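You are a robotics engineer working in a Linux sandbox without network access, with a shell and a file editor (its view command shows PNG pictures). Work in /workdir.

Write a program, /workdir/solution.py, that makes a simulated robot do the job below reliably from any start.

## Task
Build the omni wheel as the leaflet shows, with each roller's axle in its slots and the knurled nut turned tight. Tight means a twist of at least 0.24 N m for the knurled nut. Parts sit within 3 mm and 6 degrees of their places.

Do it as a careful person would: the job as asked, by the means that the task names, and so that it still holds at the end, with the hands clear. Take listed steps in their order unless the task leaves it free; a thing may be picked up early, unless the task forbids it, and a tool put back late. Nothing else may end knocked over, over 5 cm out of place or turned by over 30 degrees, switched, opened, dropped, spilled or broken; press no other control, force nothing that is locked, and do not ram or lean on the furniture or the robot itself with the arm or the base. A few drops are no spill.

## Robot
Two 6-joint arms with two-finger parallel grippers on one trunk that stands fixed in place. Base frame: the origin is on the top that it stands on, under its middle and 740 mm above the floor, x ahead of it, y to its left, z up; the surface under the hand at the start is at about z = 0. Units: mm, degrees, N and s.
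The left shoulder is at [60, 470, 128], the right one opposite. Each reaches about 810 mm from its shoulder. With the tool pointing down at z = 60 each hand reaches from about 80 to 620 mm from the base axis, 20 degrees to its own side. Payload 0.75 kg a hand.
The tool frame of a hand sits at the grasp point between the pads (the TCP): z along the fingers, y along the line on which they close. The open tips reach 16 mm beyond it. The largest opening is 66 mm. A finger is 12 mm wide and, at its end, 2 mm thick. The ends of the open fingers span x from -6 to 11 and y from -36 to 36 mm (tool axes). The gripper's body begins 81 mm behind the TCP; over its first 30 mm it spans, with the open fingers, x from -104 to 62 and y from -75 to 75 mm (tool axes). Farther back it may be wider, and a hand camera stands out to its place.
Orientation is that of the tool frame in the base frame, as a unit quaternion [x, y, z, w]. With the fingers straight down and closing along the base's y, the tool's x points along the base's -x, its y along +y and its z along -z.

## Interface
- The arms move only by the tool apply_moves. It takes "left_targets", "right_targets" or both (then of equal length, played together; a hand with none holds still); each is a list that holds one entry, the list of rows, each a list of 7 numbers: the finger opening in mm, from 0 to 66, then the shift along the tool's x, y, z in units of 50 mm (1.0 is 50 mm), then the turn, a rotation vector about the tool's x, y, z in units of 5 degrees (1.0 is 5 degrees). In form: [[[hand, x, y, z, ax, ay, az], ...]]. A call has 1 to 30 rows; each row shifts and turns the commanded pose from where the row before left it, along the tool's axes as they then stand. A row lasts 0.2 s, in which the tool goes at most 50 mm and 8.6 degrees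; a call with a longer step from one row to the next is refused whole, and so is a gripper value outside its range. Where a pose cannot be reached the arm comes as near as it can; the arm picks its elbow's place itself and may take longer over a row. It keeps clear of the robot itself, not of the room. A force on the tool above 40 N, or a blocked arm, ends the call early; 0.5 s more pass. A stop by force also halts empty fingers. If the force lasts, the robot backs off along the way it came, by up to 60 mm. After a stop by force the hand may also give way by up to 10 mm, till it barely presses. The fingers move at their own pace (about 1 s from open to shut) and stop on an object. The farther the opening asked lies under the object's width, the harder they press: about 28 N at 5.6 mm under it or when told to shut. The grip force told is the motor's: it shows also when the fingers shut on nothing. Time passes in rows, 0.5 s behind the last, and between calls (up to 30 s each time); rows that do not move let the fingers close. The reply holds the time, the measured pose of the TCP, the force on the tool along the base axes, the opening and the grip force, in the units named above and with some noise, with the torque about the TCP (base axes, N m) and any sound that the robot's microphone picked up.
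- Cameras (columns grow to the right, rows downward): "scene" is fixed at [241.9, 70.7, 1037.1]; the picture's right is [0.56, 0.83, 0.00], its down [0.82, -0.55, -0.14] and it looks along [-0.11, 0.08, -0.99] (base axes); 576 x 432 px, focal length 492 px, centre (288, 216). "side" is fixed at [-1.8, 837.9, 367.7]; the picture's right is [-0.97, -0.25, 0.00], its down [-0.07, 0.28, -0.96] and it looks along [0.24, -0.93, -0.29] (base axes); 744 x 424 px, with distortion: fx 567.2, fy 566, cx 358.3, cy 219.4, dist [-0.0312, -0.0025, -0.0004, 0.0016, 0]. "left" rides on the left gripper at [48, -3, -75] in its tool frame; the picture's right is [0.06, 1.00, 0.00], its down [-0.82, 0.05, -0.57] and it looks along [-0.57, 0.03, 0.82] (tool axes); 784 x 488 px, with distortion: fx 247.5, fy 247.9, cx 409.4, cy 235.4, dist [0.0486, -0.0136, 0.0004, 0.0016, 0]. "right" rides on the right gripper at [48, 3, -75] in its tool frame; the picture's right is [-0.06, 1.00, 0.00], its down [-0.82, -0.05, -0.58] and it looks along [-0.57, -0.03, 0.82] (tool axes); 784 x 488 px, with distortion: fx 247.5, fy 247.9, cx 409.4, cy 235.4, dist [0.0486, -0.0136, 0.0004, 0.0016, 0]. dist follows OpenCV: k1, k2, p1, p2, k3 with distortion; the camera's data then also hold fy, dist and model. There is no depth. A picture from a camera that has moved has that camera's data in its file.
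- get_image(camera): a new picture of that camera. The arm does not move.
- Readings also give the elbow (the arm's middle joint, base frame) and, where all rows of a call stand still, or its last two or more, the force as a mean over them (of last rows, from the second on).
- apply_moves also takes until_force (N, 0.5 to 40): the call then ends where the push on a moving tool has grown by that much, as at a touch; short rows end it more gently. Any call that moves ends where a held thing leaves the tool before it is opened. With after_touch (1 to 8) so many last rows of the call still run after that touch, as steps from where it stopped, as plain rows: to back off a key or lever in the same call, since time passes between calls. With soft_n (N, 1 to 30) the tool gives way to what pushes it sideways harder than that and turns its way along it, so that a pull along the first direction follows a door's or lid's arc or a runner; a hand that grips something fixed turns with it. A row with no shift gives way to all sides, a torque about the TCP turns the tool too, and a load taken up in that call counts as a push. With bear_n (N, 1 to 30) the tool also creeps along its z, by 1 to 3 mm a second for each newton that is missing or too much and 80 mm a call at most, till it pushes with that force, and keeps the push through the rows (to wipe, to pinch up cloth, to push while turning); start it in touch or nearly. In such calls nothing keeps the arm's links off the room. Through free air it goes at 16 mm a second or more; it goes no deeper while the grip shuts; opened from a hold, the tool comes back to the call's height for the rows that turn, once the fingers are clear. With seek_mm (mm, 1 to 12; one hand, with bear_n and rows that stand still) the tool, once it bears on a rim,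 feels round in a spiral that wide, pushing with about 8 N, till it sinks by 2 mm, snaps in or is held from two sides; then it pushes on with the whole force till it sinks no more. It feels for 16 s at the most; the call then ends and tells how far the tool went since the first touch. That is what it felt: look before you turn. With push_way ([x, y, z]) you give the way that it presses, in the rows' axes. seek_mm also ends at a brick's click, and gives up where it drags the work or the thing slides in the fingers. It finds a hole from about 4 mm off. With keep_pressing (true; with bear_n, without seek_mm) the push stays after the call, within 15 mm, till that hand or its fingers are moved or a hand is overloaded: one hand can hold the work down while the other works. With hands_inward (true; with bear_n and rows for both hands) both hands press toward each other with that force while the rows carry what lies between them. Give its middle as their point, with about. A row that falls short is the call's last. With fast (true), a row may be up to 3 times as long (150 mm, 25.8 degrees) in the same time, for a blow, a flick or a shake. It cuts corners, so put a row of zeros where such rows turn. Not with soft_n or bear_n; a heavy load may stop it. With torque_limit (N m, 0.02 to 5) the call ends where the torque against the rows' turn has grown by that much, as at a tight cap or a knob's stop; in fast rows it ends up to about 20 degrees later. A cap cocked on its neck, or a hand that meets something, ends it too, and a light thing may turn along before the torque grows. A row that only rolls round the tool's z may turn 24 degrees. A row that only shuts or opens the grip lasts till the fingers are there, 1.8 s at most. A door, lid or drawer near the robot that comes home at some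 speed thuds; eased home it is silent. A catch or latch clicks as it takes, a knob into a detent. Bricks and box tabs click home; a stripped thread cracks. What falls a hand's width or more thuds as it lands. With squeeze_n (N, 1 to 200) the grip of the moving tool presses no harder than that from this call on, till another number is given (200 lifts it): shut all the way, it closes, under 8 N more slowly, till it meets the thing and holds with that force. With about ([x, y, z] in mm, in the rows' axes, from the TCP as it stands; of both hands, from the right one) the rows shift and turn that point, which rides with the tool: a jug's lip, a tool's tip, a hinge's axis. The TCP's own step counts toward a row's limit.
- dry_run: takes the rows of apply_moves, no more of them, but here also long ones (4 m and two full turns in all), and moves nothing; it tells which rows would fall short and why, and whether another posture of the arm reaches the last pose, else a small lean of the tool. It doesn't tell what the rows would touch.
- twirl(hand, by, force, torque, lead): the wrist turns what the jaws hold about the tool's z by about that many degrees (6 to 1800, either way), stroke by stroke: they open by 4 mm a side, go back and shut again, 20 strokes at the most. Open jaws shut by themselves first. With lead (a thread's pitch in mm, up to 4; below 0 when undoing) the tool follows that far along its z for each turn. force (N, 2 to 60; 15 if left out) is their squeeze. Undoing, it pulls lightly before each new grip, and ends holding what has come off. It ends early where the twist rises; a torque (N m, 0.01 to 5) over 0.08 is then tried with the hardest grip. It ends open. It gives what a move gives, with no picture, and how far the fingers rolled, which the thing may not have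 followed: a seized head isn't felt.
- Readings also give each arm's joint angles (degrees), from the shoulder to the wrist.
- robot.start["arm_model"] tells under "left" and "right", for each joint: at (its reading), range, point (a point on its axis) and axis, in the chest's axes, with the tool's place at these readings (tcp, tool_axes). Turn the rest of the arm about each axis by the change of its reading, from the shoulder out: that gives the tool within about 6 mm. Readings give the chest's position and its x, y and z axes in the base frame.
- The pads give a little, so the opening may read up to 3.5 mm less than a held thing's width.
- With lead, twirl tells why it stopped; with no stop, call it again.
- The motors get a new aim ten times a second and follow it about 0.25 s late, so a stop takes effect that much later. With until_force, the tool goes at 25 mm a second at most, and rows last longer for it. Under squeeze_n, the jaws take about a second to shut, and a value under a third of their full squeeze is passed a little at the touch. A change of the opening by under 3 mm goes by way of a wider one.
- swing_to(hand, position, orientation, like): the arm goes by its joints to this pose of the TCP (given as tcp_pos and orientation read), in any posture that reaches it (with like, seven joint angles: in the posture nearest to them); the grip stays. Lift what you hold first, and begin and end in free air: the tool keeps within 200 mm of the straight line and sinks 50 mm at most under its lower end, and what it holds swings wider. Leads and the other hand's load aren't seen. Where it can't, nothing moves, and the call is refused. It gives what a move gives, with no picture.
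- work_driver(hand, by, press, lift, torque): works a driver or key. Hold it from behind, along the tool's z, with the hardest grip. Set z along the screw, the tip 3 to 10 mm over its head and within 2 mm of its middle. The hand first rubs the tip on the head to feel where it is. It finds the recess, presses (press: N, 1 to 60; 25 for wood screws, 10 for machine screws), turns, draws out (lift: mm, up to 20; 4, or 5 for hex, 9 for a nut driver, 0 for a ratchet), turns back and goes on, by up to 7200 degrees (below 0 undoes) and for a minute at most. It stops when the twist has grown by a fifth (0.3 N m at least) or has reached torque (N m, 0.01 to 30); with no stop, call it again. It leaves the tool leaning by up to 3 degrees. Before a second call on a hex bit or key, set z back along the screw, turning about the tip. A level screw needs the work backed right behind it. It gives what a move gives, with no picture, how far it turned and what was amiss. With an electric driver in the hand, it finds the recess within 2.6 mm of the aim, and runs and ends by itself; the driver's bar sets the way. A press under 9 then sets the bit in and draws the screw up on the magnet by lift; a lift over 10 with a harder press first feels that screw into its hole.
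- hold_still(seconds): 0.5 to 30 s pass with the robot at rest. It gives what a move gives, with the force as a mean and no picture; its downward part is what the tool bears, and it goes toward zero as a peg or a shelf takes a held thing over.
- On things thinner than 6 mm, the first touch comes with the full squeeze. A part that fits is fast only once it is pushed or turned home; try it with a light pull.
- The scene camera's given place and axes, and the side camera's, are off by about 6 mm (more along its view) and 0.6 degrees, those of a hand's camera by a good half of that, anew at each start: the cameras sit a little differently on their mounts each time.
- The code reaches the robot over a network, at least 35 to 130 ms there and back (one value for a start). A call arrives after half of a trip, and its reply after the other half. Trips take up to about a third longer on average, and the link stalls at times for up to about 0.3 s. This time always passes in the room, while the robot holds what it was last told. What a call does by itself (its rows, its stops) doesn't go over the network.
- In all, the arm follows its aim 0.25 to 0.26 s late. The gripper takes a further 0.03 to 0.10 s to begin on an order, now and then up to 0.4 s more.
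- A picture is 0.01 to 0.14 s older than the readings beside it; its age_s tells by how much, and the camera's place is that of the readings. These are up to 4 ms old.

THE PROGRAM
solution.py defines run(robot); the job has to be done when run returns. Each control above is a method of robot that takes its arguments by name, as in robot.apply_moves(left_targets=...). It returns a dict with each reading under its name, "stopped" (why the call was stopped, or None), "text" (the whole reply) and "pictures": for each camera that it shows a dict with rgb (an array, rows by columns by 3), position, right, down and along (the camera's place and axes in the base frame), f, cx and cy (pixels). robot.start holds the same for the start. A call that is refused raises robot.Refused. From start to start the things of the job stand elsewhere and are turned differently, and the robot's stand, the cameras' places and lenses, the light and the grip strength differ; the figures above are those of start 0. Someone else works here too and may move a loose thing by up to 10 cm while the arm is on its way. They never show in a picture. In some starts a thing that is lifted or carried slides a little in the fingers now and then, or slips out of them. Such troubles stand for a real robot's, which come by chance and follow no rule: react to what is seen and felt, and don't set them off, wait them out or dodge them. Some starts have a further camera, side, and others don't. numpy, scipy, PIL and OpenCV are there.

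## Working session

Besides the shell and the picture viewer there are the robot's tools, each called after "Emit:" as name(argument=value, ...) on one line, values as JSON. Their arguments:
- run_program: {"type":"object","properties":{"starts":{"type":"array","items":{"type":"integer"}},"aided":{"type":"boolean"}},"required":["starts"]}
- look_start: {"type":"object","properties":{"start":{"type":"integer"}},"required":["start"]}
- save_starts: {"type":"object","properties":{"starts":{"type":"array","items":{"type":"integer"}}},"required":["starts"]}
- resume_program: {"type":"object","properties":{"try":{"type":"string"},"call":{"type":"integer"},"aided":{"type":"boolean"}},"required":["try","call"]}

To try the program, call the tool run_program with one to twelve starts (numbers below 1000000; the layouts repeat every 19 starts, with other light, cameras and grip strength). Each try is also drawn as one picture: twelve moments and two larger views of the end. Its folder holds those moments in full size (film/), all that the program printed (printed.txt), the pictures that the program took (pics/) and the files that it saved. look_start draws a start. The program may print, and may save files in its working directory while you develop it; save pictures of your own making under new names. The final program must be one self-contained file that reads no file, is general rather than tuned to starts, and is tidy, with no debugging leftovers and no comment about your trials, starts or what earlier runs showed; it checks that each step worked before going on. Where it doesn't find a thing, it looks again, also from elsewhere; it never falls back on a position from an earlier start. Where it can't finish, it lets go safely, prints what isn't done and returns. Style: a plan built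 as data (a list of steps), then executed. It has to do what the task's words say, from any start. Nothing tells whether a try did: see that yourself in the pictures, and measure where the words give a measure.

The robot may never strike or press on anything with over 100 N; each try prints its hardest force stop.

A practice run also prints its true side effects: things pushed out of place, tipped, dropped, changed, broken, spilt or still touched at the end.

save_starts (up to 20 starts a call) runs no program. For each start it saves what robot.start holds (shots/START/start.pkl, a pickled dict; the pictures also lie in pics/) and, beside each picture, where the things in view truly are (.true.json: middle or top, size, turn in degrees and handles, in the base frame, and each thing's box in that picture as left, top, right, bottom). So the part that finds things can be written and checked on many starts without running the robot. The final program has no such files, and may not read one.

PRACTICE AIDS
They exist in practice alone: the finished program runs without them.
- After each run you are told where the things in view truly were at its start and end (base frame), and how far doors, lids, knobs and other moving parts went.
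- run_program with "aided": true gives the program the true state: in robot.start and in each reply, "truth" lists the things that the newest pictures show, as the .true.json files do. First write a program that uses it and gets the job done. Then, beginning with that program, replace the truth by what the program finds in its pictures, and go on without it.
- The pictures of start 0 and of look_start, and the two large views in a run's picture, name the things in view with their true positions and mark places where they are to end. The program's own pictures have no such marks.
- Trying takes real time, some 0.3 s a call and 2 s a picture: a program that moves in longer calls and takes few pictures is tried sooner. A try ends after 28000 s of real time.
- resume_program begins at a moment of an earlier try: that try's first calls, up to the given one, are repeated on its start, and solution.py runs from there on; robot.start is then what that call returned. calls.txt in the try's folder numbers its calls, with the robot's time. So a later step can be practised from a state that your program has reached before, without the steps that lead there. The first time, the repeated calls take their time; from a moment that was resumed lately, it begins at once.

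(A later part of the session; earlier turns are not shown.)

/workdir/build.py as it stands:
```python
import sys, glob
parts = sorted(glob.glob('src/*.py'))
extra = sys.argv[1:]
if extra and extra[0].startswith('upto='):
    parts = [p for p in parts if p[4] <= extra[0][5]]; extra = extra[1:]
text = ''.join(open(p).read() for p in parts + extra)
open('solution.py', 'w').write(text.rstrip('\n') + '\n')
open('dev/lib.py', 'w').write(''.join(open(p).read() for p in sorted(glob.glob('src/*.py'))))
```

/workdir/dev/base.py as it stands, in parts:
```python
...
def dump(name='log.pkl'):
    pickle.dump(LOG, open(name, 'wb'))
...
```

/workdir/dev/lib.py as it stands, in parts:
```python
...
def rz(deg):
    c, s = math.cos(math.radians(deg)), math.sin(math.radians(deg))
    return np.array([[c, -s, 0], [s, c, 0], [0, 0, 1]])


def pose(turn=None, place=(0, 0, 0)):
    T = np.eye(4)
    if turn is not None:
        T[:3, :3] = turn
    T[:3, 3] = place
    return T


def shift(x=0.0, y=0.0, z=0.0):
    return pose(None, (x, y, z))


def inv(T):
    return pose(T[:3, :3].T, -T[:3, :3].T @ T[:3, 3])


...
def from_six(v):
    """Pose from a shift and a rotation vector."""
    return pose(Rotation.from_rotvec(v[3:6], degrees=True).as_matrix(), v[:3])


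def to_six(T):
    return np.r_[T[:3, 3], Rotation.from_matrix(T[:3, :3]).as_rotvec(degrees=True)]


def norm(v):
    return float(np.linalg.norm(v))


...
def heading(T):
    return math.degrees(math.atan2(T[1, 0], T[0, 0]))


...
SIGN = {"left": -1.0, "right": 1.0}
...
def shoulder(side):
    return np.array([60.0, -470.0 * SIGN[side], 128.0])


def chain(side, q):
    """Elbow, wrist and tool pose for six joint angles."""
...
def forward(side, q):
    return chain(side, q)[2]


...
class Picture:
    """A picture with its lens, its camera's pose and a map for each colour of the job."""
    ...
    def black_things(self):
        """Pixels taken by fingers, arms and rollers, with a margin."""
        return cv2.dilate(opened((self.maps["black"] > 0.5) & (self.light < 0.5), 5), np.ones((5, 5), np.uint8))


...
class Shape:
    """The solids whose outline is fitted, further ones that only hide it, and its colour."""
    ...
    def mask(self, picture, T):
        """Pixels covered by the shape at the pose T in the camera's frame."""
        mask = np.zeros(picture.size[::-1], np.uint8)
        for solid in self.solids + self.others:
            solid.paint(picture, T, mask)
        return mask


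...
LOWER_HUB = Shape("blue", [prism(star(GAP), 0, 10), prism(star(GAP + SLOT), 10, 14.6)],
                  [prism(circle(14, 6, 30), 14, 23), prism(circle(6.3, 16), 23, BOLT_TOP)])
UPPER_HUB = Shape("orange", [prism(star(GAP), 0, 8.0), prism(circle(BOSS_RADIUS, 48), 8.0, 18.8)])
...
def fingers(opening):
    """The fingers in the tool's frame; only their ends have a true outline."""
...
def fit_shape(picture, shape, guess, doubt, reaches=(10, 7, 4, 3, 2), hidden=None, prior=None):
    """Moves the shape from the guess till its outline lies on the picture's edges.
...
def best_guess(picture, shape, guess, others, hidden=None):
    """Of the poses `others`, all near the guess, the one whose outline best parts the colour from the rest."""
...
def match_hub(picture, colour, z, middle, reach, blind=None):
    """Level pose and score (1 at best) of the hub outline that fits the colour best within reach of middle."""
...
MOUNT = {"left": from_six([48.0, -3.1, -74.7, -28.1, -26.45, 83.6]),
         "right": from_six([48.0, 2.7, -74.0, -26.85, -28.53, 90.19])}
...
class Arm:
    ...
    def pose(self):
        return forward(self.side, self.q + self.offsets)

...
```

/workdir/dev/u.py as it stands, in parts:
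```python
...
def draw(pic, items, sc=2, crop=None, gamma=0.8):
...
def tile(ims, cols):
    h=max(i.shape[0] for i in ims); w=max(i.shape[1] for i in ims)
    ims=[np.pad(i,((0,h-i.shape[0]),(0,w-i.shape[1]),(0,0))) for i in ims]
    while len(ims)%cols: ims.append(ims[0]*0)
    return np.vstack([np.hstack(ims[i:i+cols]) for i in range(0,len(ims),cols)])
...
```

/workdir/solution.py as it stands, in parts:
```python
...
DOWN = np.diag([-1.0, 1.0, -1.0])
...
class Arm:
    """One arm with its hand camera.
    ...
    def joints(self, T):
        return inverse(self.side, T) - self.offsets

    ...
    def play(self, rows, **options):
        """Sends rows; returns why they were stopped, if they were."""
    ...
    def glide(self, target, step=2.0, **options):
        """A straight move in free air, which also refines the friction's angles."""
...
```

```bash
cd /workdir && cat > dev/an6b.py <<'EOF'
from u import *
def calib(side, data, op):
    mount=MOUNT[side]; pic=Picture(data, mount); tool=np.eye(4)
    shape = fingers(op)
    roots = cv2.dilate(Shape("black", shape.others).mask(pic, inv(mount)), np.ones((25, 25), np.uint8))
    view = mount[:3, :3]
    others = [tool @ pose(None, view @ (x, y, z)) for z in np.arange(-12, 12.1, 3)
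              for x in np.arange(-8, 8.1, 1) for y in np.arange(-8, 8.1, 1)]
    guess = best_guess(pic, shape, tool, others, roots)
    f=fit_shape(pic, shape, guess, (4, 4, 5, 0.3, 0.3, 0.3), (6, 4, 3, 2), roots, tool)
    return inv(f.pose)@mount
if __name__=='__main__':
  ims=[]; OUT={}
  for st in (4,7,12,13,16,18):
    th, LOG = pickle.load(open(f'runs/006_start{st}/log.pkl','rb'))
    for side in ('left','right'):
        mount=None; OUT[st,side]=[]
        for tag, s, data, q, op, told in LOG:
            if s!=side: continue
            if tag=='finger':
                if mount is None: mount=calib(side,data,op)
                continue
            t0=time.time()
            pic=Picture(data, forward(side,q)@mount)
            shape = LOWER_HUB if tag=='lower hub' else UPPER_HUB
            c=np.array(th[tag]['centre'],float)
            g,score=match_hub(pic, shape.colour, 14 if tag=='lower hub' else 8, c, 60)
            hid=pic.black_things()
            f=fit_shape(pic, shape, g, (15,15,15,6,6,6), (14,10,7,4,3,2), hid)
            yaw=th[tag]['yaw']; yaw+=60*round((heading(f.pose)-yaw)/60)
            H=pose(rz(yaw),(c[0],c[1],0))
            true_tool=H@inv(f.pose)@forward(side,q)
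            print(st, side[0], tag[0], round(score,2), f.count, round(f.share,2), 'err', to_six(inv(forward(side,q))@true_tool), 'spread', f.spread, round(time.time()-t0,2))
            OUT[st,side].append((tag,q,inv(forward(side,q))@f.pose,H,f.count,f.share,f.spread))
            if st in (4,) and side=='right': ims.append(draw(pic,[(shape,f.pose,hid)],1))
  cv2.imwrite('v/a.png',tile(ims,2))
  pickle.dump(OUT,open('dev/out6.pkl','wb'))
EOF
python3 dev/an6b.py
```

```text
4 l l 0.78 426 0.86 err [ 5.22  0.07 -2.13  2.64  1.84 -2.77] spread [0.03 0.03 0.09 0.14 0.14 0.03] 0.13
4 l l 0.78 389 0.88 err [ 3.41 -3.5  -2.05  3.37 -1.73 -2.81] spread [0.03 0.03 0.08 0.14 0.12 0.03] 0.13
4 l l 0.79 385 0.86 err [-0.17 -3.1  -2.35  0.92 -3.97 -2.82] spread [0.03 0.03 0.08 0.12 0.12 0.03] 0.13
4 l l 0.72 340 0.96 err [ 2.08 -2.75 -2.18  3.63 -1.37 -3.33] spread [0.02 0.02 0.05 0.08 0.08 0.02] 0.12
4 l l 0.66 275 0.98 err [ 0.62 -0.56 -3.44  2.39 -1.44 -4.81] spread [0.02 0.03 0.05 0.08 0.09 0.03] 0.12
4 r l 0.8 351 0.88 err [ 0.46  4.02  0.92  2.14 -4.46 -7.11] spread [0.04 0.03 0.1  0.15 0.15 0.03] 0.12
4 r l 0.79 271 0.85 err [-2.54  0.98  0.42  4.22 -0.52 -6.98] spread [0.04 0.04 0.11 0.19 0.17 0.04] 0.12
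4 r l 0.8 329 0.84 err [-0.88 -2.93  0.52  2.03  3.11 -6.97] spread [0.03 0.04 0.11 0.17 0.2  0.04] 0.12
4 r l 0.79 258 0.95 err [-3.94  0.71  0.23  3.99 -0.37 -7.77] spread [0.03 0.02 0.05 0.11 0.1  0.03] 0.11
4 r l 0.63 259 0.97 err [-3.16  3.29  1.79  2.75 -0.23 -9.73] spread [0.03 0.04 0.06 0.1  0.09 0.04] 0.11
4 r u 0.58 342 0.86 err [-2.62  1.08  0.33  2.49 -3.36 -8.85] spread [0.03 0.02 0.09 0.16 0.14 0.03] 0.11
4 r u 0.63 271 0.85 err [-1.75 -2.34  0.63  3.72  0.54 -8.83] spread [0.03 0.03 0.11 0.16 0.18 0.04] 0.11
4 r u 0.5 310 0.85 err [ 2.07 -3.62  0.71  1.01  3.39 -8.81] spread [0.03 0.03 0.11 0.18 0.19 0.04] 0.11
4 r u 0.5 279 0.92 err [-2.97 -1.12  0.68  3.44  0.59 -9.53] spread [0.03 0.02 0.06 0.11 0.1  0.04] 0.12
4 r u 0.32 276 0.94 err [ -1.09   1.86   2.55   2.13   0.88 -10.5 ] spread [0.03 0.04 0.08 0.11 0.09 0.04] 0.11
7 l l 0.84 406 0.87 err [-1.58  1.68  3.92 -3.22 -2.43 -1.71] spread [0.03 0.02 0.07 0.11 0.11 0.02] 0.12
7 l l 0.85 376 0.84 err [ 1.42  2.81  4.   -3.35  1.35 -1.83] spread [0.03 0.03 0.08 0.13 0.13 0.03] 0.12
7 l l 0.85 365 0.87 err [ 4.22  1.41  4.13  0.19  3.15 -1.69] spread [0.03 0.03 0.09 0.13 0.13 0.03] 0.12
7 l l 0.76 385 0.97 err [ 1.32  3.79  3.9  -3.13  1.58 -1.26] spread [0.02 0.02 0.04 0.07 0.07 0.02] 0.12
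7 l l 0.63 252 0.98 err [ 2.74  1.35  5.1  -2.31  1.65  0.13] spread [0.02 0.03 0.04 0.07 0.1  0.04] 0.11
7 r l 0.82 385 0.88 err [ 2.98  0.66  0.35 -0.9  -0.47  3.24] spread [0.04 0.03 0.09 0.13 0.14 0.03] 0.12
7 r l 0.81 288 0.88 err [ 0.88  1.33  0.04 -0.89 -1.06  3.16] spread [0.03 0.03 0.1  0.15 0.15 0.03] 0.12
7 r l 0.82 302 0.92 err [-0.01  0.43  0.05  0.08 -1.31  3.22] spread [0.03 0.04 0.1  0.16 0.15 0.04] 0.09
7 r l 0.75 261 0.95 err [-0.21  1.6   0.07 -0.74 -0.73  3.34] spread [0.02 0.02 0.05 0.1  0.09 0.03] 0.08
7 r l 0.68 266 0.96 err [-0.28  0.88 -0.41 -0.59 -0.76  3.54] spread [0.03 0.03 0.05 0.09 0.08 0.05] 0.08
7 r u 0.74 332 0.85 err [ 0.64  2.    0.48 -0.79 -0.03  3.22] spread [0.03 0.03 0.09 0.16 0.15 0.04] 0.08
7 r u 0.64 320 0.9 err [-0.8   1.9   0.38 -0.12 -0.61  3.25] spread [0.03 0.03 0.09 0.15 0.16 0.04] 0.09
7 r u 0.55 317 0.83 err [-1.38 -0.24  0.46  0.24 -0.64  3.15] spread [0.03 0.03 0.09 0.15 0.16 0.04] 0.09
7 r u 0.47 329 0.93 err [-0.89  1.16  0.72 -0.47 -0.68  3.31] spread [0.02 0.02 0.05 0.08 0.09 0.03] 0.09
7 r u 0.32 304 0.94 err [-0.8   0.38  0.32 -0.41 -0.79  3.36] spread [0.03 0.04 0.07 0.07 0.07 0.03] 0.08
12 l l 0.78 370 0.92 err [ 4.11 -4.58 -1.8   1.79 -0.46 -2.37] spread [0.03 0.03 0.09 0.13 0.14 0.03] 0.09
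12 l l 0.79 385 0.87 err [-0.86 -4.22 -1.77  1.13 -2.22 -2.32] spread [0.03 0.03 0.08 0.13 0.12 0.03] 0.09
12 l l 0.78 405 0.85 err [-3.13  0.31 -1.82 -0.64 -2.4  -2.36] spread [0.03 0.02 0.08 0.12 0.12 0.03] 0.1
12 l l 0.74 353 0.96 err [-2.27 -4.22 -1.58  1.05 -1.89 -2.57] spread [0.02 0.02 0.04 0.08 0.07 0.02] 0.09
12 l l 0.62 267 0.99 err [-2.71 -2.93 -2.37  0.61 -1.85 -2.96] spread [0.02 0.03 0.05 0.07 0.1  0.04] 0.09
12 l u 0.08 279 0.98 err [-2.72 -3.34 -3.11  1.23 -1.6  -3.04] spread [0.02 0.04 0.07 0.08 0.1  0.04] 0.08
12 r l 0.79 209 0.96 err [-1.58  2.72  1.55  0.33 -1.26  2.49] spread [0.03 0.02 0.06 0.11 0.11 0.03] 0.08
12 r l 0.72 255 0.94 err [-1.26  2.73  1.46  0.18 -1.24  2.21] spread [0.03 0.03 0.05 0.1  0.09 0.05] 0.09
12 r u 0.61 310 0.83 err [ 2.02  3.42  1.26 -0.41 -1.46  1.75] spread [0.03 0.03 0.1  0.15 0.16 0.03] 0.09
12 r u 0.69 288 0.83 err [-0.71  2.46  1.26  0.46 -1.37  1.78] spread [0.03 0.03 0.1  0.15 0.15 0.04] 0.08
12 r u 0.54 275 0.77 err [-1.72 -0.63  1.2   0.91 -0.51  1.86] spread [0.03 0.03 0.11 0.17 0.16 0.04] 0.08
12 r u 0.54 264 0.93 err [-1.54  2.28  1.04  0.49 -1.28  1.74] spread [0.02 0.02 0.06 0.1  0.1  0.03] 0.09
12 r u 0.36 278 0.95 err [-0.96  2.2   0.48  0.33 -1.08  1.57] spread [0.03 0.03 0.06 0.09 0.08 0.04] 0.09
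13 l l 0.82 371 0.76 err [ 2.58 -0.01 -1.04  0.14 -0.91  2.8 ] spread [0.03 0.03 0.09 0.15 0.16 0.03] 0.09
13 l l 0.81 383 0.74 err [ 1.79 -0.61 -0.99 -0.06 -0.69  2.85] spread [0.03 0.03 0.1  0.16 0.16 0.03] 0.1
13 l l 0.8 384 0.78 err [ 1.57 -0.02 -1.08 -0.12 -0.79  2.72] spread [0.03 0.03 0.09 0.16 0.15 0.03] 0.1
13 l l 0.79 322 0.91 err [ 0.72 -0.04 -1.13  0.16 -0.47  2.84] spread [0.02 0.02 0.05 0.09 0.1  0.02] 0.1
13 l l 0.65 273 0.95 err [ 0.88 -0.21 -1.57  0.13 -0.53  2.73] spread [0.03 0.04 0.06 0.08 0.12 0.04] 0.09
13 r l 0.83 363 0.91 err [ 3.84  1.59  2.12 -1.76 -0.35  1.67] spread [0.04 0.03 0.1  0.14 0.16 0.03] 0.09
13 r l 0.83 261 0.88 err [ 0.32  2.46  1.94 -1.38 -1.45  1.72] spread [0.04 0.03 0.1  0.17 0.17 0.05] 0.09
13 r l 0.85 288 0.91 err [-1.75  0.89  1.99  0.09 -1.89  1.7 ] spread [0.03 0.04 0.11 0.17 0.15 0.04] 0.09
13 r l 0.79 229 0.99 err [-0.32  2.73  1.68 -1.32 -1.13  1.92] spread [0.02 0.02 0.05 0.12 0.1  0.04] 0.09
13 r l 0.7 264 0.96 err [ 0.46  1.7   0.72 -0.87 -1.18  2.59] spread [0.03 0.02 0.05 0.09 0.08 0.05] 0.09
13 r u 0.76 333 0.86 err [ 2.48  1.91  1.34 -1.67 -0.01  2.17] spread [0.03 0.03 0.1  0.16 0.15 0.04] 0.09
13 r u 0.77 293 0.88 err [-0.46  2.59  1.33 -1.11 -1.29  2.11] spread [0.03 0.03 0.1  0.14 0.16 0.04] 0.08
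13 r u 0.56 283 0.83 err [-1.99  0.95  1.28  0.3  -1.63  2.2 ] spread [0.03 0.04 0.11 0.15 0.19 0.05] 0.09
13 r u 0.58 243 0.93 err [-0.31  2.61  1.36 -0.85 -1.22  2.38] spread [0.02 0.03 0.06 0.09 0.1  0.04] 0.08
13 r u 0.39 298 0.95 err [-0.03  0.77 -0.05 -0.35 -1.31  2.64] spread [0.03 0.04 0.07 0.07 0.07 0.03] 0.08
16 l l 0.82 364 0.89 err [ 3.04 -4.6   3.65  0.82 -1.48 -4.41] spread [0.03 0.03 0.08 0.13 0.13 0.03] 0.09
16 l l 0.83 361 0.9 err [-1.68 -4.39  3.2  -0.53 -1.81 -4.43] spread [0.02 0.03 0.08 0.13 0.12 0.03] 0.09
16 l l 0.82 395 0.86 err [-3.55  0.87  3.11 -1.34 -1.17 -4.46] spread [0.02 0.02 0.08 0.11 0.13 0.02] 0.09
16 l l 0.78 336 0.99 err [-2.01 -3.22  3.23 -0.21 -1.58 -4.52] spread [0.02 0.02 0.04 0.07 0.07 0.02] 0.09
16 l l 0.68 234 0.97 err [-1.24 -3.13  2.06 -0.47 -1.61 -4.52] spread [0.02 0.03 0.05 0.07 0.1  0.05] 0.1
16 r l 0.8 410 0.86 err [ 1.21 -7.62 -2.69 -1.24  2.77  1.53] spread [0.03 0.03 0.09 0.15 0.14 0.03] 0.1
16 r l 0.78 345 0.89 err [ 7.66 -4.79 -2.79 -3.57  0.22  1.63] spread [0.03 0.03 0.09 0.13 0.15 0.03] 0.09
16 r l 0.8 325 0.91 err [ 7.48  3.65 -2.74 -2.43 -3.15  1.65] spread [0.03 0.04 0.09 0.13 0.15 0.04] 0.09
16 r l 0.73 287 0.93 err [ 6.08 -3.92 -3.04 -3.66  0.67  2.09] spread [0.02 0.02 0.05 0.09 0.09 0.03] 0.11
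16 r l 0.68 294 0.97 err [ 5.04 -5.93 -2.95 -2.66  0.56  3.46] spread [0.03 0.03 0.05 0.09 0.08 0.04] 0.12
16 r u 0.77 341 0.86 err [ 2.41 -3.66 -1.52 -1.88  2.86  1.71] spread [0.03 0.03 0.09 0.15 0.15 0.04] 0.13
16 r u 0.72 314 0.87 err [ 4.83 -0.29 -1.53 -3.6  -0.19  1.73] spread [0.03 0.03 0.09 0.14 0.15 0.04] 0.13
16 r u 0.52 335 0.85 err [ 3.12  3.55 -1.49 -1.81 -3.4   1.74] spread [0.02 0.03 0.09 0.13 0.14 0.03] 0.13
16 r u 0.57 310 0.95 err [ 4.3  -0.72 -1.25 -3.44 -0.08  2.26] spread [0.02 0.02 0.05 0.08 0.09 0.03] 0.13
16 r u 0.48 315 0.97 err [ 2.79 -2.36 -2.19 -2.88 -0.57  3.13] spread [0.03 0.04 0.06 0.07 0.07 0.03] 0.12
18 l l 0.81 393 0.88 err [ 5.4  -6.13 -2.21  3.04  0.13  1.88] spread [0.03 0.03 0.1  0.14 0.16 0.03] 0.12
18 l l 0.79 383 0.89 err [-1.62 -6.78 -2.    1.96 -2.86  1.84] spread [0.03 0.03 0.09 0.13 0.14 0.03] 0.1
18 l l 0.79 380 0.89 err [-6.   -0.77 -2.23 -0.9  -3.58  1.82] spread [0.03 0.03 0.09 0.14 0.13 0.03] 0.1
18 l l 0.76 356 0.92 err [-3.1  -6.36 -2.07  2.11 -2.48  1.54] spread [0.02 0.02 0.05 0.08 0.08 0.02] 0.1
18 l l 0.63 239 0.99 err [-4.09 -4.57 -3.36  1.27 -2.52  0.75] spread [0.03 0.03 0.06 0.07 0.11 0.05] 0.1
18 r l 0.79 367 0.89 err [ 5.93  6.94 -1.74 -1.97 -1.95  1.21] spread [0.03 0.03 0.09 0.13 0.14 0.03] 0.1
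18 r l 0.79 259 0.87 err [-2.45  7.77 -1.92  0.32 -2.85  1.27] spread [0.04 0.03 0.1  0.17 0.16 0.04] 0.09
18 r l 0.8 295 0.91 err [-7.3   1.33 -1.81  2.44 -1.12  1.28] spread [0.04 0.04 0.12 0.19 0.15 0.04] 0.1
18 r l 0.77 246 0.95 err [-3.33  7.82 -2.01  0.17 -2.45  1.15] spread [0.03 0.02 0.05 0.1  0.1  0.03] 0.09
18 r l 0.63 261 0.95 err [-4.17  7.75 -3.02 -0.   -2.44  1.04] spread [0.03 0.02 0.05 0.1  0.08 0.04] 0.09
18 r u 0.78 355 0.93 err [ 2.49  5.63 -0.51 -1.41 -1.97  1.04] spread [0.03 0.03 0.09 0.13 0.14 0.03] 0.09
18 r u 0.74 304 0.89 err [-3.74  4.82 -0.41  1.04 -2.08  0.97] spread [0.03 0.03 0.09 0.15 0.14 0.03] 0.1
18 r u 0.59 299 0.82 err [-5.45 -1.04 -0.59  2.35 -0.2   1.12] spread [0.03 0.03 0.1  0.16 0.15 0.03] 0.1
18 r u 0.61 274 0.95 err [-4.01  5.17 -0.35  1.06 -2.04  1.01] spread [0.02 0.02 0.05 0.1  0.09 0.03] 0.09
18 r u 0.51 295 0.95 err [-3.15  4.07 -1.31  1.14 -1.87  0.83] spread [0.03 0.02 0.06 0.08 0.08 0.04] 0.1
```

```bash
cd /workdir && cat > dev/an6c.py <<'EOF'
from u import *
from scipy.optimize import least_squares
OUT=pickle.load(open('dev/out6.pkl','rb'))
def sag(side,q):
    # gravity levers: horizontal distances
    e,w,T=chain(side,q); s=shoulder(side); com=w+T[:3,2]*80
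    ax=rz(SIGN[side]*q[0])[:,1]
    tq=lambda o,pts:sum(m*np.cross(p-o,[0,0,-1])@ax for m,p in pts)/1000
    pts=[(.8,(s+e)/2),(.5,(e+w)/2),(.9,com)]
    return np.array([0,tq(s,pts),tq(e,pts[1:]),0,tq(w,pts[2:]),0])
for mode in ('off','off+cam','off+cam+base'):
  print(mode); allr=[]
  for (st,side),rows in OUT.items():
    def res(x,pri=True):
        r=[]
        for tag,q,rel,H,n,sh,sp in rows:
            k=6 if tag=='lower hub' else 9
            Ht=H@from_six([x[k],x[k+1],0,0,0,x[k+2]])
            T=forward(side,q+x[:6])
            if 'cam' in mode: T=T@from_six(x[12:18])
            if 'base' in mode: T=shift(*x[18:21])@T
            r.append(to_six(inv(Ht)@T@rel)/[.3,.3,.3,.2,.2,.15])
        r=np.array(r)
        return np.r_[r.ravel(),x[6:12]/.3,x[:6]/3,x[12:15]/.7,x[15:18]/.3,x[18:21]/3] if pri else r*[.3,.3,.3,.2,.2,.15]
    x=least_squares(res,np.zeros(21)).x
    r=res(x,False); allr.append(r)
    print(st,side[0],x[:6],x[12:18],x[18:],'rms',np.sqrt((r**2).mean(0)))
  print(np.sqrt((np.vstack(allr)**2).mean(0)))
EOF
python3 dev/an6c.py
```

```text
off
4 l [-1.06 -0.73  0.93  3.62 -0.59  1.7 ] [0. 0. 0. 0. 0. 0.] [0. 0. 0.] rms [0.23 0.7  0.19 0.47 0.32 0.05]
4 r [ 1.68  0.    0.21 -4.03 -1.13 -5.62] [0. 0. 0. 0. 0. 0.] [0. 0. 0.] rms [0.29 0.48 0.25 0.2  0.33 0.09]
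7 l [ 0.84  0.76 -0.5  -3.33  0.71  2.31] [0. 0. 0. 0. 0. 0.] [0. 0. 0.] rms [0.31 0.17 0.21 0.16 0.35 0.08]
7 r [-0.08 -0.16  0.33  0.7  -0.54  3.19] [0. 0. 0. 0. 0. 0.] [0. 0. 0.] rms [0.22 0.37 0.17 0.29 0.3  0.09]
12 l [-0.06 -0.55  0.53  1.33 -1.38  2.18] [0. 0. 0. 0. 0. 0.] [0. 0. 0.] rms [0.25 0.24 0.33 0.41 0.37 0.05]
12 r [ 0.39 -0.09  0.41 -0.26 -1.24  2.46] [0. 0. 0. 0. 0. 0.] [0. 0. 0.] rms [0.33 0.23 0.36 0.26 0.37 0.07]
13 l [-0.01 -0.54  0.72  0.09 -0.61 -2.64] [0. 0. 0. 0. 0. 0.] [0. 0. 0.] rms [0.17 0.28 0.04 0.24 0.39 0.05]
13 r [-0.24 -0.2   0.65  1.4  -1.13  1.43] [0. 0. 0. 0. 0. 0.] [0. 0. 0.] rms [0.31 0.27 0.49 0.23 0.45 0.05]
16 l [ 0.43 -0.38  1.29 -0.08 -2.33  4.43] [0. 0. 0. 0. 0. 0.] [0. 0. 0.] rms [0.28 0.62 0.18 0.26 0.43 0.08]
16 r [-1.74 -0.37  0.25  3.38  1.22  0.12] [0. 0. 0. 0. 0. 0.] [0. 0. 0.] rms [0.22 0.51 0.43 0.27 0.29 0.09]
18 l [-0.12 -1.    1.24  2.35 -2.4  -2.33] [0. 0. 0. 0. 0. 0.] [0. 0. 0.] rms [0.25 0.55 0.26 0.27 0.32 0.05]
18 r [ 0.94 -0.86  1.16 -0.31 -2.49  2.02] [0. 0. 0. 0. 0. 0.] [0. 0. 0.] rms [0.38 0.35 0.37 0.18 0.32 0.06]
[0.28 0.42 0.32 0.27 0.35 0.07]
off+cam
4 l [-1.06 -0.67  0.5   3.55 -0.1   1.65] [ 1.17 -0.09  1.54  0.06 -0.49 -0.02] [0. 0. 0.] rms [0.18 0.32 0.36 0.23 0.11 0.04]
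4 r [ 1.7   0.03 -0.   -4.15 -0.88 -5.68] [ 0.54  0.37  0.83 -0.13 -0.29 -0.06] [0. 0. 0.] rms [0.26 0.28 0.19 0.15 0.18 0.05]
7 l [ 0.84  1.05 -0.85 -3.35  0.98  2.29] [ 0.49 -0.12 -0.87 -0.01 -0.3  -0.02] [0. 0. 0.] rms [0.31 0.16 0.15 0.15 0.2  0.09]
7 r [-0.02 -0.18  0.13  0.56 -0.3   3.13] [ 0.69 -0.09  1.08 -0.17 -0.25  0.03] [0. 0. 0.] rms [0.14 0.22 0.18 0.23 0.19 0.05]
12 l [-0.1  -0.42  0.25  1.37 -1.08  2.14] [ 1.23 -0.25  0.13 -0.07 -0.51 -0.02] [0. 0. 0.] rms [0.2  0.16 0.25 0.19 0.12 0.04]
12 r [ 0.34  0.05  0.18 -0.24 -0.96  2.36] [ 0.98  0.49 -0.03  0.05 -0.49  0.02] [0. 0. 0.] rms [0.24 0.13 0.22 0.07 0.15 0.07]
13 l [ 0.05 -0.28  0.26  0.01 -0.21 -2.6 ] [ 1.02  0.16  0.02  0.05 -0.37  0.03] [0. 0. 0.] rms [0.08 0.22 0.18 0.16 0.21 0.05]
13 r [-0.22 -0.02  0.38  1.28 -0.85  1.34] [ 0.99  0.22 -0.23 -0.13 -0.47  0.01] [0. 0. 0.] rms [0.23 0.11 0.39 0.13 0.3  0.04]
16 l [ 0.38 -0.25  0.87  0.07 -1.83  4.43] [ 0.75 -0.03  0.91 -0.24 -0.47 -0.04] [0. 0. 0.] rms [0.22 0.29 0.3  0.16 0.19 0.04]
16 r [-1.63 -0.43  0.04  3.16  1.5   0.12] [ 0.55 -0.56  1.51 -0.29 -0.24  0.  ] [0. 0. 0.] rms [0.25 0.32 0.31 0.21 0.2  0.05]
18 l [-0.14 -0.96  0.93  2.33 -1.96 -2.39] [ 0.56 -0.14  1.2   0.   -0.36  0.02] [0. 0. 0.] rms [0.2  0.26 0.37 0.17 0.15 0.04]
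18 r [ 0.91 -0.79  0.92 -0.29 -2.25  1.92] [ 0.84  0.36  0.52  0.04 -0.23  0.02] [0. 0. 0.] rms [0.27 0.23 0.41 0.17 0.26 0.06]
[0.23 0.24 0.29 0.17 0.21 0.05]
off+cam+base
4 l [-1.04 -0.13 -0.54  3.52  0.12  1.75] [ 0.9   0.    0.14  0.09 -0.35 -0.02] [-2.1   3.41 -2.03] rms [0.16 0.14 0.13 0.13 0.15 0.04]
4 r [ 1.21  0.02 -0.25 -4.24 -0.57 -6.  ] [ 0.81  0.24  0.01 -0.18 -0.36 -0.06] [-3.64  3.03 -2.18] rms [0.17 0.2  0.19 0.15 0.16 0.04]
7 l [ 0.58  0.8  -0.4  -3.34  0.88  2.08] [ 0.59 -0.15 -0.28 -0.02 -0.35 -0.02] [-1.17 -2.71  0.64] rms [0.3  0.11 0.08 0.13 0.18 0.08]
7 r [-0.11 -0.15 -0.2   0.55 -0.11  3.1 ] [ 0.55 -0.13  0.25 -0.19 -0.19  0.03] [-1.29 -0.31 -2.38] rms [0.11 0.2  0.14 0.23 0.18 0.04]
12 l [-0.31 -0.29 -0.09  1.29 -1.06  2.04] [ 0.92 -0.08  0.02  0.   -0.39 -0.02] [-3.05  0.76 -0.93] rms [0.15 0.11 0.11 0.15 0.18 0.04]
12 r [-0.    0.15 -0.06 -0.38 -0.99  2.17] [ 0.78  0.17 -0.07 -0.07 -0.39  0.02] [-4.06  0.2  -0.52] rms [0.19 0.05 0.16 0.11 0.1  0.05]
13 l [ 0.16 -0.11  0.    0.01 -0.16 -2.51] [ 1.    0.17 -0.23  0.05 -0.36  0.03] [ 0.4   1.32 -0.05] rms [0.07 0.22 0.12 0.15 0.21 0.05]
13 r [-0.42  0.21 -0.01  1.21 -1.03  1.3 ] [ 0.49 -0.02 -0.01 -0.23 -0.27  0.01] [-3.72 -1.89  0.02] rms [0.16 0.1  0.12 0.12 0.2  0.04]
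16 l [ 0.1   0.31  0.04  0.03 -1.65  4.26] [ 0.7   0.04  0.08 -0.21 -0.43 -0.04] [-3.86  1.56 -0.27] rms [0.19 0.19 0.17 0.12 0.19 0.05]
16 r [-1.17 -0.69  0.03  3.27  1.81  0.39] [ 0.6  -0.27  0.42 -0.18 -0.26  0.  ] [ 4.52 -1.35 -3.28] rms [0.19 0.29 0.16 0.17 0.19 0.05]
18 l [-0.15 -0.15 -0.35  2.32 -1.59 -2.39] [ 0.58 -0.13  0.15  0.01 -0.34  0.02] [-2.15  4.12 -0.97] rms [0.17 0.11 0.13 0.15 0.16 0.04]
18 r [ 0.49 -0.54  0.26 -0.38 -2.16  1.7 ] [ 0.41  0.11  0.21 -0.07 -0.05  0.02] [-5.4  -1.24 -1.84] rms [0.15 0.15 0.13 0.13 0.18 0.04]
[0.17 0.18 0.14 0.15 0.18 0.05]
```

```bash
cd /workdir && ls -la --time-style=full-iso runs/006_start*/printed.txt runs/006_start*/solution.py; tail -3 runs/006_start4/calls.txt; head -30 runs/006_start4/printed.txt | cut -c1-220; cat > dev/t_land.py <<'EOF'


import pickle
from scipy.optimize import nnls
np.set_printoptions(precision=2, suppress=True, linewidth=170)
def run(robot):
    LOG = []
    rng = np.random.default_rng(1)
    L, R = Arm(robot, 'left'), Arm(robot, 'right')
    def park(A): A.glide(pose(DOWN, (230, -SIGN[A.side]*330, 220)), 40)
    park(R)
    A = L
    for n in range(24):
        r, a = rng.uniform(330, 560), np.radians(rng.uniform(-72, -55))
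        T = pose(rz(rng.uniform(-130, 10)) @ DOWN, (60 + r*np.cos(a), 470 + r*np.sin(a), 90))
        qt = A.joints(T)
        s = np.array([1, 1, 1, 1, -1, 1.])
        def J(q):
            F = forward(A.side, q)
            return np.stack([to_six(inv(F) @ forward(A.side, q + 0.01*e)) for e in np.eye(6)], 1) * 100
        j = J(qt)
        if j[:2, 0] @ j[:2, 3] > 0: s[3] = -1
        D = np.array([.5, 1.4, .8, .7, 2.2, .7])
        A.glide(forward(A.side, qt - s*D), 40)
        lead = np.where(s > 0, A.leads[1], A.leads[-1])
        q0 = A.q.copy()
        rec = []
        A.play(A.rows([q0 + (qt - 0.12*s - q0)*k/7 + lead for k in range(0, 8)]))
        rec.append((A.aim.copy(), A.q.copy(), A.reply['t']))
        for i in range(6): A.leads[int(s[i])][i] += 0.5*(A.aim[i] - A.q[i] - lead[i])
        out = [to_six(inv(T) @ A.pose)[:3]]
        W = np.array([1, 1, .15, .5, .5, .7])
        for k in range(4):
            e = to_six(inv(A.pose) @ T)
            dq = s * nnls(np.vstack([J(A.q)*s*W[:, None], .3*np.eye(6)]), np.r_[e*W, np.zeros(6)])[0]
            a0 = A.aim.copy()
            A.play(A.rows([a0 + dq] if n % 2 else [a0 + dq*i/3 for i in (1, 2, 3)]))
            rec.append((A.aim.copy(), A.q.copy(), A.reply['t']))
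            out.append(to_six(inv(T) @ A.pose)[:3])
        a0 = A.aim.copy(); dq = A.joints(shift(z=-14) @ A.pose) - A.q
        for part in ((1, 2, 3, 4), (5, 6, 7)):
            A.play(A.rows([a0 + dq*i/7 for i in part]))
            rec.append((A.aim.copy(), A.q.copy(), A.reply['t']))
            out.append(to_six(inv(T) @ A.pose)[:3])
        LOG.append((T, s, rec, out))
    pickle.dump(LOG, open('log.pkl', 'wb'))
EOF
python3 build.py dev/t_land.py
```

```text
-rw-r--r-- 1 agent agent  2143 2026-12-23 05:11:58.863420440 +0000 runs/006_start12/printed.txt
-rw-r--r-- 1 agent agent 26563 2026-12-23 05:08:38.545245837 +0000 runs/006_start12/solution.py
-rw-r--r-- 1 agent agent  2461 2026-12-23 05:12:12.143419843 +0000 runs/006_start13/printed.txt
-rw-r--r-- 1 agent agent 26563 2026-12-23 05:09:01.437754860 +0000 runs/006_start13/solution.py
-rw-r--r-- 1 agent agent  2470 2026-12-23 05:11:58.379420461 +0000 runs/006_start16/printed.txt
-rw-r--r-- 1 agent agent 26563 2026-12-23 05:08:36.566516445 +0000 runs/006_start16/solution.py
-rw-r--r-- 1 agent agent  2472 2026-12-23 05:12:18.835419543 +0000 runs/006_start18/printed.txt
-rw-r--r-- 1 agent agent 26563 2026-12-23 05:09:03.639051619 +0000 runs/006_start18/solution.py
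-rw-r--r-- 1 agent agent  2485 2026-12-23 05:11:54.107420653 +0000 runs/006_start4/printed.txt
-rw-r--r-- 1 agent agent 26563 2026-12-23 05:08:36.694461000 +0000 runs/006_start4/solution.py
-rw-r--r-- 1 agent agent  2474 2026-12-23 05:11:53.651420674 +0000 runs/006_start7/printed.txt
-rw-r--r-- 1 agent agent 26563 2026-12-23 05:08:37.332231412 +0000 runs/006_start7/solution.py
117 154.2 s get_image
118 156.2 s apply_moves
119 158.4 s apply_moves
left lower hub -10.0 130 [-0.84 -0.16  1.4  -0.27 -0.14  0.25] False 7 [-0.33 -0.14 -0.3 ] [ 0.18 -0.13  0.45  0.52 -0.02  0.2 ] [-0.23 -1.93  0.17 -0.3  -0.49 -0.2 ]
left lower hub -70.0 130 [-2.07  0.42 -1.8  -0.14 -0.27  0.13] True 1 [-0.26  0.12 -0.3 ] [ 0.18 -0.13  0.67  0.64 -0.02  0.2 ] [-0.23 -2.03  0.17 -0.3  -0.45 -0.13]
left lower hub -130.0 130 [-0.29  0.12  1.1   0.14  0.04 -0.08] True 0 [-0.29  0.12  1.1 ] [ 0.18 -0.13  0.78  0.64 -0.02  0.2 ] [-0.23 -2.17  0.17 -0.3  -0.52 -0.2 ]
left lower hub -70.0 75 [-0.84  0.55 -1.8  -0.15 -0.28 -0.09] True 5 [ 0.26 -0.12  0.7 ] [ 0.17 -0.05  0.73  0.58 -0.02  0.2 ] [-0.26 -2.17  0.16  0.2  -0.49 -0.2 ]
left lower hub -70.0 100 [ 0.13 -0.16 -2.6  -0.21 -0.06 -0.2 ] False 7 [2.24 0.32 1.84] [-0.02  0.15  0.58  0.85 -0.19  0.2 ] [-0.4  -2.15 -0.03  0.53 -0.7  -0.55]
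right lower hub 10.0 130 [ 0.01  0.51 -2.6  -0.03 -0.04  0.03] True 7 [-0.13  0.18  0.6 ] [ 0.17  0.23  0.75  0.31 -0.2   0.2 ] [-0.23 -2.07  0.17 -0.3  -0.53 -0.2 ]
right lower hub 70.0 130 [-0.52 -0.56 -1.3  -0.1  -0.09  0.15] False 7 [ 0.47 -0.17  2.9 ] [ 0.19  0.25  1.    0.16 -0.4   0.2 ] [-0.19 -2.01  0.28  0.05 -0.44 -0.25]
right lower hub 130.0 130 [ 0.36  0.04  0.2  -0.11  0.14  0.28] True 0 [0.36 0.04 0.2 ] [ 0.19  0.25  1.13  0.22 -0.4   0.2 ] [-0.19 -2.1   0.28  0.05 -0.59 -0.44]
right lower hub 70.0 75 [ 0.65 -0.56  0.1   0.04  0.37  0.09] False 8 [-0.19  0.07 -0.2 ] [ 0.2   0.12  0.93  0.22 -0.4   0.33] [-0.16 -2.29  0.54  0.05 -0.69 -0.26]
right lower hub 70.0 100 [ 2.57  0.31 -0.72  0.11  0.05  0.1 ] True 2 [ 0.03 -0.03  0.73] [0.2  0.7  0.93 0.5  0.26 0.33] [-0.21 -2.29 -0.5   0.05 -0.47 -0.65]
right upper hub 10.0 130 [ 2.15 -0.13  1.3  -0.25  0.31  0.11] False 9 [-0.01 -0.51 -0.  ] [ 0.05  0.9   0.4   0.5  -0.03  0.08] [-0.15 -1.87 -0.25 -0.45 -0.33 -0.39]
right upper hub 70.0 130 [-0.93  1.83 -0.2  -0.41 -0.26 -0.25] False 7 [ 0.27 -0.42  0.2 ] [ 0.05  0.92  0.49  0.15 -0.03 -0.08] [-0.21 -1.87 -0.19 -0.22 -0.29 -0.15]
right upper hub 130.0 130 [-0.46  0.4   1.2   0.03 -0.01 -0.01] True 2 [-0.17 -0.27 -0.5 ] [ 0.05  0.93  0.31  0.15  0.1  -0.08] [-0.27 -1.87 -0.32 -0.29 -0.1  -0.2 ]
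right upper hub 70.0 75 [ 0.33  0.31 -0.3  -0.03  0.31 -0.15] False 8 [ 0.24 -0.51 -0.3 ] [ 0.11  0.92  0.4   0.01 -0.14 -0.05] [-0.11 -1.15 -0.15 -0.31 -0.27 -0.2 ]
right upper hub 70.0 100 [-0.29  0.23  0.21  0.19  0.25 -0.37] True 0 [-0.29  0.23  0.21] [-0.06  0.86  0.5   0.38 -0.14 -0.05] [-0.11 -1.15 -0.15 -0.31 -0.35 -0.37]
```

Emit:
run_program(starts=[4,7])

```text
start 4: the program ran to its end; ended at 266 s after 193 calls; force stops 0; side effects: none; picture: runs/007_start4/film.png
truly, at the start (base frame, mm): lower hub middle [323.0, 7.0, 23.0], turned 22.0 degrees; roller middle [93.0, 149.0, 12.0], turned 86.0 degrees; roller middle [336.0, 121.0, 12.0], turned -11.0 degrees; roller middle [191.0, 48.0, 12.0], turned 12.0 degrees; roller middle [345.0, 355.0, 12.0], turned 32.0 degrees; roller middle [203.0, 359.0, 12.0], turned -53.0 degrees; roller middle [424.0, 209.0, 12.0], turned -71.0 degrees; upper hub middle [310.0, -191.0, 10.0], turned -37.0 degrees; knurled nut middle [313.0, -312.0, 8.0], turned 82.0 degrees; roller holder middle [305.0, 230.0, 10.0], turned -90.0 degrees; leaflet middle [587.0, 16.0, 133.0], turned -85.0 degrees; parts bin middle [590.0, 500.0, 63.0], turned -90.0 degrees
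truly, at the end (base frame, mm): lower hub middle [323.0, 7.0, 23.0], turned 22.0 degrees; roller middle [93.0, 149.0, 12.0], turned 86.0 degrees; roller middle [336.0, 121.0, 12.0], turned -11.0 degrees; roller middle [191.0, 48.0, 12.0], turned 12.0 degrees; roller middle [345.0, 355.0, 12.0], turned 32.0 degrees; roller middle [203.0, 359.0, 12.0], turned -53.0 degrees; roller middle [424.0, 209.0, 12.0], turned -71.0 degrees; upper hub middle [310.0, -191.0, 10.0], turned -37.0 degrees; knurled nut middle [313.0, -312.0, 8.0], turned 82.0 degrees; roller holder middle [305.0, 230.0, 10.0], turned -90.0 degrees; leaflet middle [587.0, 16.0, 133.0], turned -85.0 degrees

start 7: the program ran to its end; ended at 259 s after 193 calls; force stops 0; side effects: none; picture: runs/007_start7/film.png
truly, at the start (base frame, mm): lower hub middle [334.0, 14.0, 23.0], turned -90.0 degrees; roller middle [421.0, 121.0, 12.0], turned 95.0 degrees; roller middle [161.0, 31.0, 12.0], turned -75.0 degrees; roller middle [444.0, 264.0, 12.0], turned -62.0 degrees; roller middle [104.0, 210.0, 12.0], turned -49.0 degrees; roller middle [232.0, 36.0, 12.0], turned 55.0 degrees; roller middle [311.0, 372.0, 12.0], turned 151.0 degrees; upper hub middle [381.0, -200.0, 10.0], turned -175.0 degrees; knurled nut middle [224.0, -337.0, 8.0], turned -48.0 degrees; leaflet middle [582.0, -14.0, 133.0], turned -90.0 degrees; roller holder middle [305.0, 230.0, 10.0], turned -90.0 degrees; parts bin middle [590.0, 500.0, 63.0], turned -90.0 degrees
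truly, at the end (base frame, mm): lower hub middle [334.0, 14.0, 23.0], turned -90.0 degrees; roller middle [421.0, 121.0, 12.0], turned 95.0 degrees; roller middle [161.0, 31.0, 12.0], turned -75.0 degrees; roller middle [444.0, 264.0, 12.0], turned -62.0 degrees; roller middle [104.0, 210.0, 12.0], turned -49.0 degrees; roller middle [232.0, 36.0, 12.0], turned 55.0 degrees; roller middle [311.0, 372.0, 12.0], turned 151.0 degrees; upper hub middle [381.0, -200.0, 10.0], turned -175.0 degrees; knurled nut middle [224.0, -337.0, 8.0], turned -48.0 degrees; roller holder middle [305.0, 230.0, 10.0], turned -90.0 degrees; leaflet middle [582.0, -14.0, 133.0], turned -90.0 degrees
```

```bash
cd /workdir && cat > dev/an7.py <<'EOF'
from u import *
E=[]
for st in (4,7):
    LOG=pickle.load(open(f'runs/007_start{st}/log.pkl','rb'))
    for n,(T,s,rec,out) in enumerate(LOG):
        e=np.linalg.norm(np.array(out)[:,:2],axis=1); E.append(e)
        if st==4: print(n, e, np.array(out)[:,2])
print(np.median(E,0), np.percentile(E,90,axis=0))
for n in (6,7,8,9):
    T,s,rec,out=LOG[n]; print(s)
    for k,(a,q,t) in enumerate(rec):
        print(round(t,1),'lead',a-q, 'da',a-rec[max(k-1,0)][0],'dq',q-rec[max(k-1,0)][1])
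EOF
python3 dev/an7.py
```

```text
0 [1.56 1.33 0.14 0.18 0.18 0.32 0.47] [-2.4  1.5  3.   3.2  3.2  8.7 14.6]
1 [2.04 0.56 0.15 0.41 0.36 1.02 0.62] [ 3.   3.3  4.5  4.4  4.4  7.2 13.8]
2 [1.94 0.36 0.4  0.5  0.54 0.82 1.42] [-1.4  0.   1.2  1.6  1.9  5.9 13. ]
3 [1.25 0.68 0.77 1.09 1.18 0.62 1.31] [-4.7 -0.2  0.   1.6  2.3  9.5 14.1]
4 [0.39 0.92 0.04 0.19 0.28 1.72 1.68] [-2.9  0.5  1.9  2.2  2.4  8.4 14.2]
5 [0.83 0.03 0.15 0.29 0.34 0.83 1.07] [-0.4  0.9  1.1  1.4  1.4  7.5 13.2]
6 [1.06 0.35 1.07 0.98 1.02 1.62 1.33] [-0.8  0.7  1.6  2.7  2.8  7.6 14.4]
7 [0.73 0.65 0.19 0.47 0.57 0.89 0.99] [-1.3  0.1  0.8  1.   1.2  8.4 14. ]
8 [0.54 0.67 0.46 0.47 1.59 0.76 0.98] [-0.5  1.8  2.8  3.   4.3  7.9 14.4]
9 [2.2  0.5  0.52 0.94 0.92 1.45 1.72] [-1.5  1.4  1.6  1.9  2.1  8.4 14.8]
10 [0.83 0.62 0.68 0.23 0.29 2.09 2.13] [-1.9  3.2  3.5  3.7  3.7  8.2 14.6]
11 [0.45 0.98 0.54 0.73 0.79 0.82 1.04] [-1.2 -0.2  2.8  3.1  3.1  9.  14.3]
12 [1.53 0.65 0.68 1.2  0.42 1.1  0.11] [-1.9  0.7  1.1  1.4  1.7  6.9 13.8]
13 [0.37 0.33 0.27 0.36 0.33 0.77 0.36] [-2.2  0.1  0.8  0.9  1.1  8.  14.1]
14 [0.95 0.68 0.68 0.81 0.22 0.53 0.44] [ 0.1  1.2  1.7  2.5  2.6  7.9 14.7]
15 [0.98 0.89 1.   0.27 0.41 1.09 0.58] [-0.8  0.8  1.   1.9  2.2  9.3 14.6]
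16 [1.01 0.61 0.57 0.57 0.55 1.31 1.29] [-2.5  1.6  1.9  2.1  2.8  8.7 14.9]
17 [3.77 0.18 1.02 0.96 1.4  0.86 0.62] [ 0.4  1.1  1.3  2.3  4.3  8.9 14.8]
18 [2.91 0.54 0.62 0.74 0.37 2.94 2.44] [-1.2  0.7  1.   2.1  2.3  7.3 13.5]
19 [1.42 0.26 0.72 0.81 0.81 2.53 2.22] [ 3.4  3.3  4.1  4.   4.3  7.8 15.1]
20 [1.87 0.69 0.64 0.85 0.66 2.29 2.37] [-3.8  0.7  1.7  3.6  3.3  7.7 14. ]
21 [2.03 0.58 0.38 0.29 0.19 0.58 0.58] [-1.9  2.   2.1  2.3  2.4  7.5 13.1]
22 [2.59 0.48 0.55 0.77 0.9  0.46 0.81] [-3.5  0.4  0.8  1.6  1.9  7.6 13.6]
23 [1.26 0.54 0.5  0.45 0.45 1.19 1.81] [ 1.   1.8  4.   4.2  4.5  9.4 14.9]
[1.24 0.55 0.6  0.7  0.56 1.03 1.17] [2.62 1.04 1.1  1.12 1.18 1.94 2.04]
[ 1.  1.  1. -1. -1.  1.]
70.7 lead [ 0.04  0.54  0.28  0.48 -0.31 -0.23] da [0. 0. 0. 0. 0. 0.] dq [0. 0. 0. 0. 0. 0.]
71.8 lead [ 0.16  0.71  0.1   0.29 -0.2  -0.03] da [ 0.16  0.28  0.13 -0.18 -0.09  0.  ] dq [ 0.04  0.11  0.31  0.02 -0.2  -0.2 ]
73.0 lead [ 0.18  0.61  0.06  0.25 -0.32 -0.03] da [ 0.06  0.1   0.   -0.07 -0.16  0.  ] dq [ 0.03  0.2   0.04 -0.03 -0.04  0.  ]
74.1 lead [ 0.19  0.47  0.05  0.2  -0.47 -0.03] da [ 0.03  0.    0.   -0.04 -0.21  0.  ] dq [ 0.02  0.14  0.01  0.01 -0.06  0.  ]
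75.3 lead [-0.04  0.43  0.03  0.52 -0.16 -0.03] da [ 0.01  0.    0.   -0.05 -0.2   0.  ] dq [ 0.25  0.03  0.02 -0.38 -0.51  0.  ]
76.6 lead [-0.05  0.67  0.21  0.51 -0.27 -0.02] da [ 0.    0.67  0.77 -0.01 -1.44  0.01] dq [ 0.01  0.43  0.58  0.   -1.33  0.  ]
77.8 lead [-0.1   0.65  0.13  0.53 -0.21 -0.02] da [ 0.    0.5   0.57 -0.   -1.08  0.01] dq [ 0.05  0.52  0.66 -0.02 -1.14  0.  ]
[ 1.  1.  1. -1. -1.  1.]
81.5 lead [ 0.13  0.45  0.25  0.35 -0.68  0.41] da [0. 0. 0. 0. 0. 0.] dq [0. 0. 0. 0. 0. 0.]
82.3 lead [ 0.14  0.57  0.04  0.33 -0.49  0.17] da [ 0.11  0.15  0.   -0.02 -0.32  0.35] dq [ 0.09  0.03  0.21 -0.   -0.51  0.6 ]
83.0 lead [ 0.23  0.59 -0.01  0.15 -0.54  0.17] da [ 0.09  0.03  0.   -0.18 -0.13  0.  ] dq [-0.    0.01  0.05  0.   -0.09  0.  ]
83.8 lead [ 0.11  0.58 -0.02  0.26 -0.16  0.17] da [ 0.09  0.    0.   -0.18 -0.13  0.  ] dq [ 0.21  0.01  0.   -0.29 -0.51  0.  ]
84.5 lead [ 0.05  0.44  0.19  0.19 -0.15  0.32] da [ 0.    0.    0.23 -0.15  0.    0.16] dq [ 0.05  0.13  0.02 -0.08 -0.    0.  ]
85.9 lead [ 0.06  0.58  0.4   0.19 -0.53  0.33] da [ 0.    0.63  0.77 -0.   -1.4   0.01] dq [-0.01  0.5   0.56 -0.01 -1.03  0.  ]
87.1 lead [ 0.09  0.66  0.35  0.1  -0.6   0.33] da [ 0.    0.48  0.58 -0.   -1.05  0.  ] dq [-0.03  0.4   0.63  0.09 -0.98  0.  ]
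[ 1.  1.  1. -1. -1.  1.]
91.8 lead [ 0.06  0.03  0.06  0.21 -0.66  0.43] da [0. 0. 0. 0. 0. 0.] dq [0. 0. 0. 0. 0. 0.]
92.9 lead [ 0.03  0.04  0.04  0.23 -0.52  0.08] da [ 0.04  0.    0.   -0.18 -0.42  0.26] dq [ 0.07 -0.02  0.03 -0.21 -0.57  0.6 ]
94.1 lead [ 0.09  0.01  0.1   0.16 -0.47  0.08] da [ 0.05  0.    0.07 -0.18  0.    0.  ] dq [-0.01  0.03  0.   -0.1  -0.06  0.  ]
95.2 lead [ 0.14 -0.04  0.23  0.15 -0.42  0.08] da [ 0.07  0.    0.11 -0.1   0.    0.  ] dq [ 0.02  0.05 -0.02 -0.09 -0.05  0.  ]
96.4 lead [ 0.1  -0.08  0.26  0.12 -0.21  0.08] da [ 0.05  0.    0.15 -0.03  0.    0.  ] dq [ 0.1   0.04  0.12 -0.   -0.21  0.  ]
97.8 lead [ 0.09  0.06  0.07  0.12 -0.17  0.09] da [ 0.    0.18  1.21 -0.   -1.38  0.  ] dq [ 0.01  0.04  1.4   0.   -1.43  0.  ]
98.9 lead [ 0.07  0.17  0.08  0.11 -0.14 -0.01] da [ 0.    0.13  0.9  -0.   -1.04  0.  ] dq [ 0.02  0.02  0.89  0.01 -1.07  0.1 ]
[ 1.  1.  1. -1. -1.  1.]
103.7 lead [ 0.12  0.69 -0.14  0.31 -0.11  0.45] da [0. 0. 0. 0. 0. 0.] dq [0. 0. 0. 0. 0. 0.]
104.5 lead [ 0.16  0.76 -0.04  0.3  -0.11  0.5 ] da [ 0.12  0.42  0.07 -0.02  0.    0.15] dq [ 0.08  0.35 -0.03 -0.01  0.    0.1 ]
105.2 lead [ 0.08  0.69  0.02  0.25 -0.09  0.49] da [ 0.05  0.1   0.08 -0.03  0.    0.09] dq [ 0.14  0.17  0.02  0.02 -0.02  0.1 ]
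106.0 lead [-0.04  0.55  0.07  0.42 -0.13  0.23] da [ 0.    0.    0.06 -0.23  0.    0.14] dq [ 0.12  0.14  0.01 -0.39  0.04  0.4 ]
106.8 lead [-0.04  0.55  0.05  0.33 -0.09  0.23] da [ 0.    0.    0.01 -0.09  0.    0.  ] dq [-0.    0.    0.04 -0.   -0.04  0.  ]
108.1 lead [-0.07  0.59  0.36  0.35 -0.53  0.24] da [ 0.    0.64  0.76 -0.   -1.4   0.01] dq [ 0.03  0.59  0.45 -0.03 -0.96  0.  ]
109.3 lead [-0.04  0.63  0.18  0.36 -0.39  0.24] da [ 0.    0.48  0.57 -0.   -1.05  0.01] dq [-0.03  0.44  0.75 -0.01 -1.19  0.  ]
```

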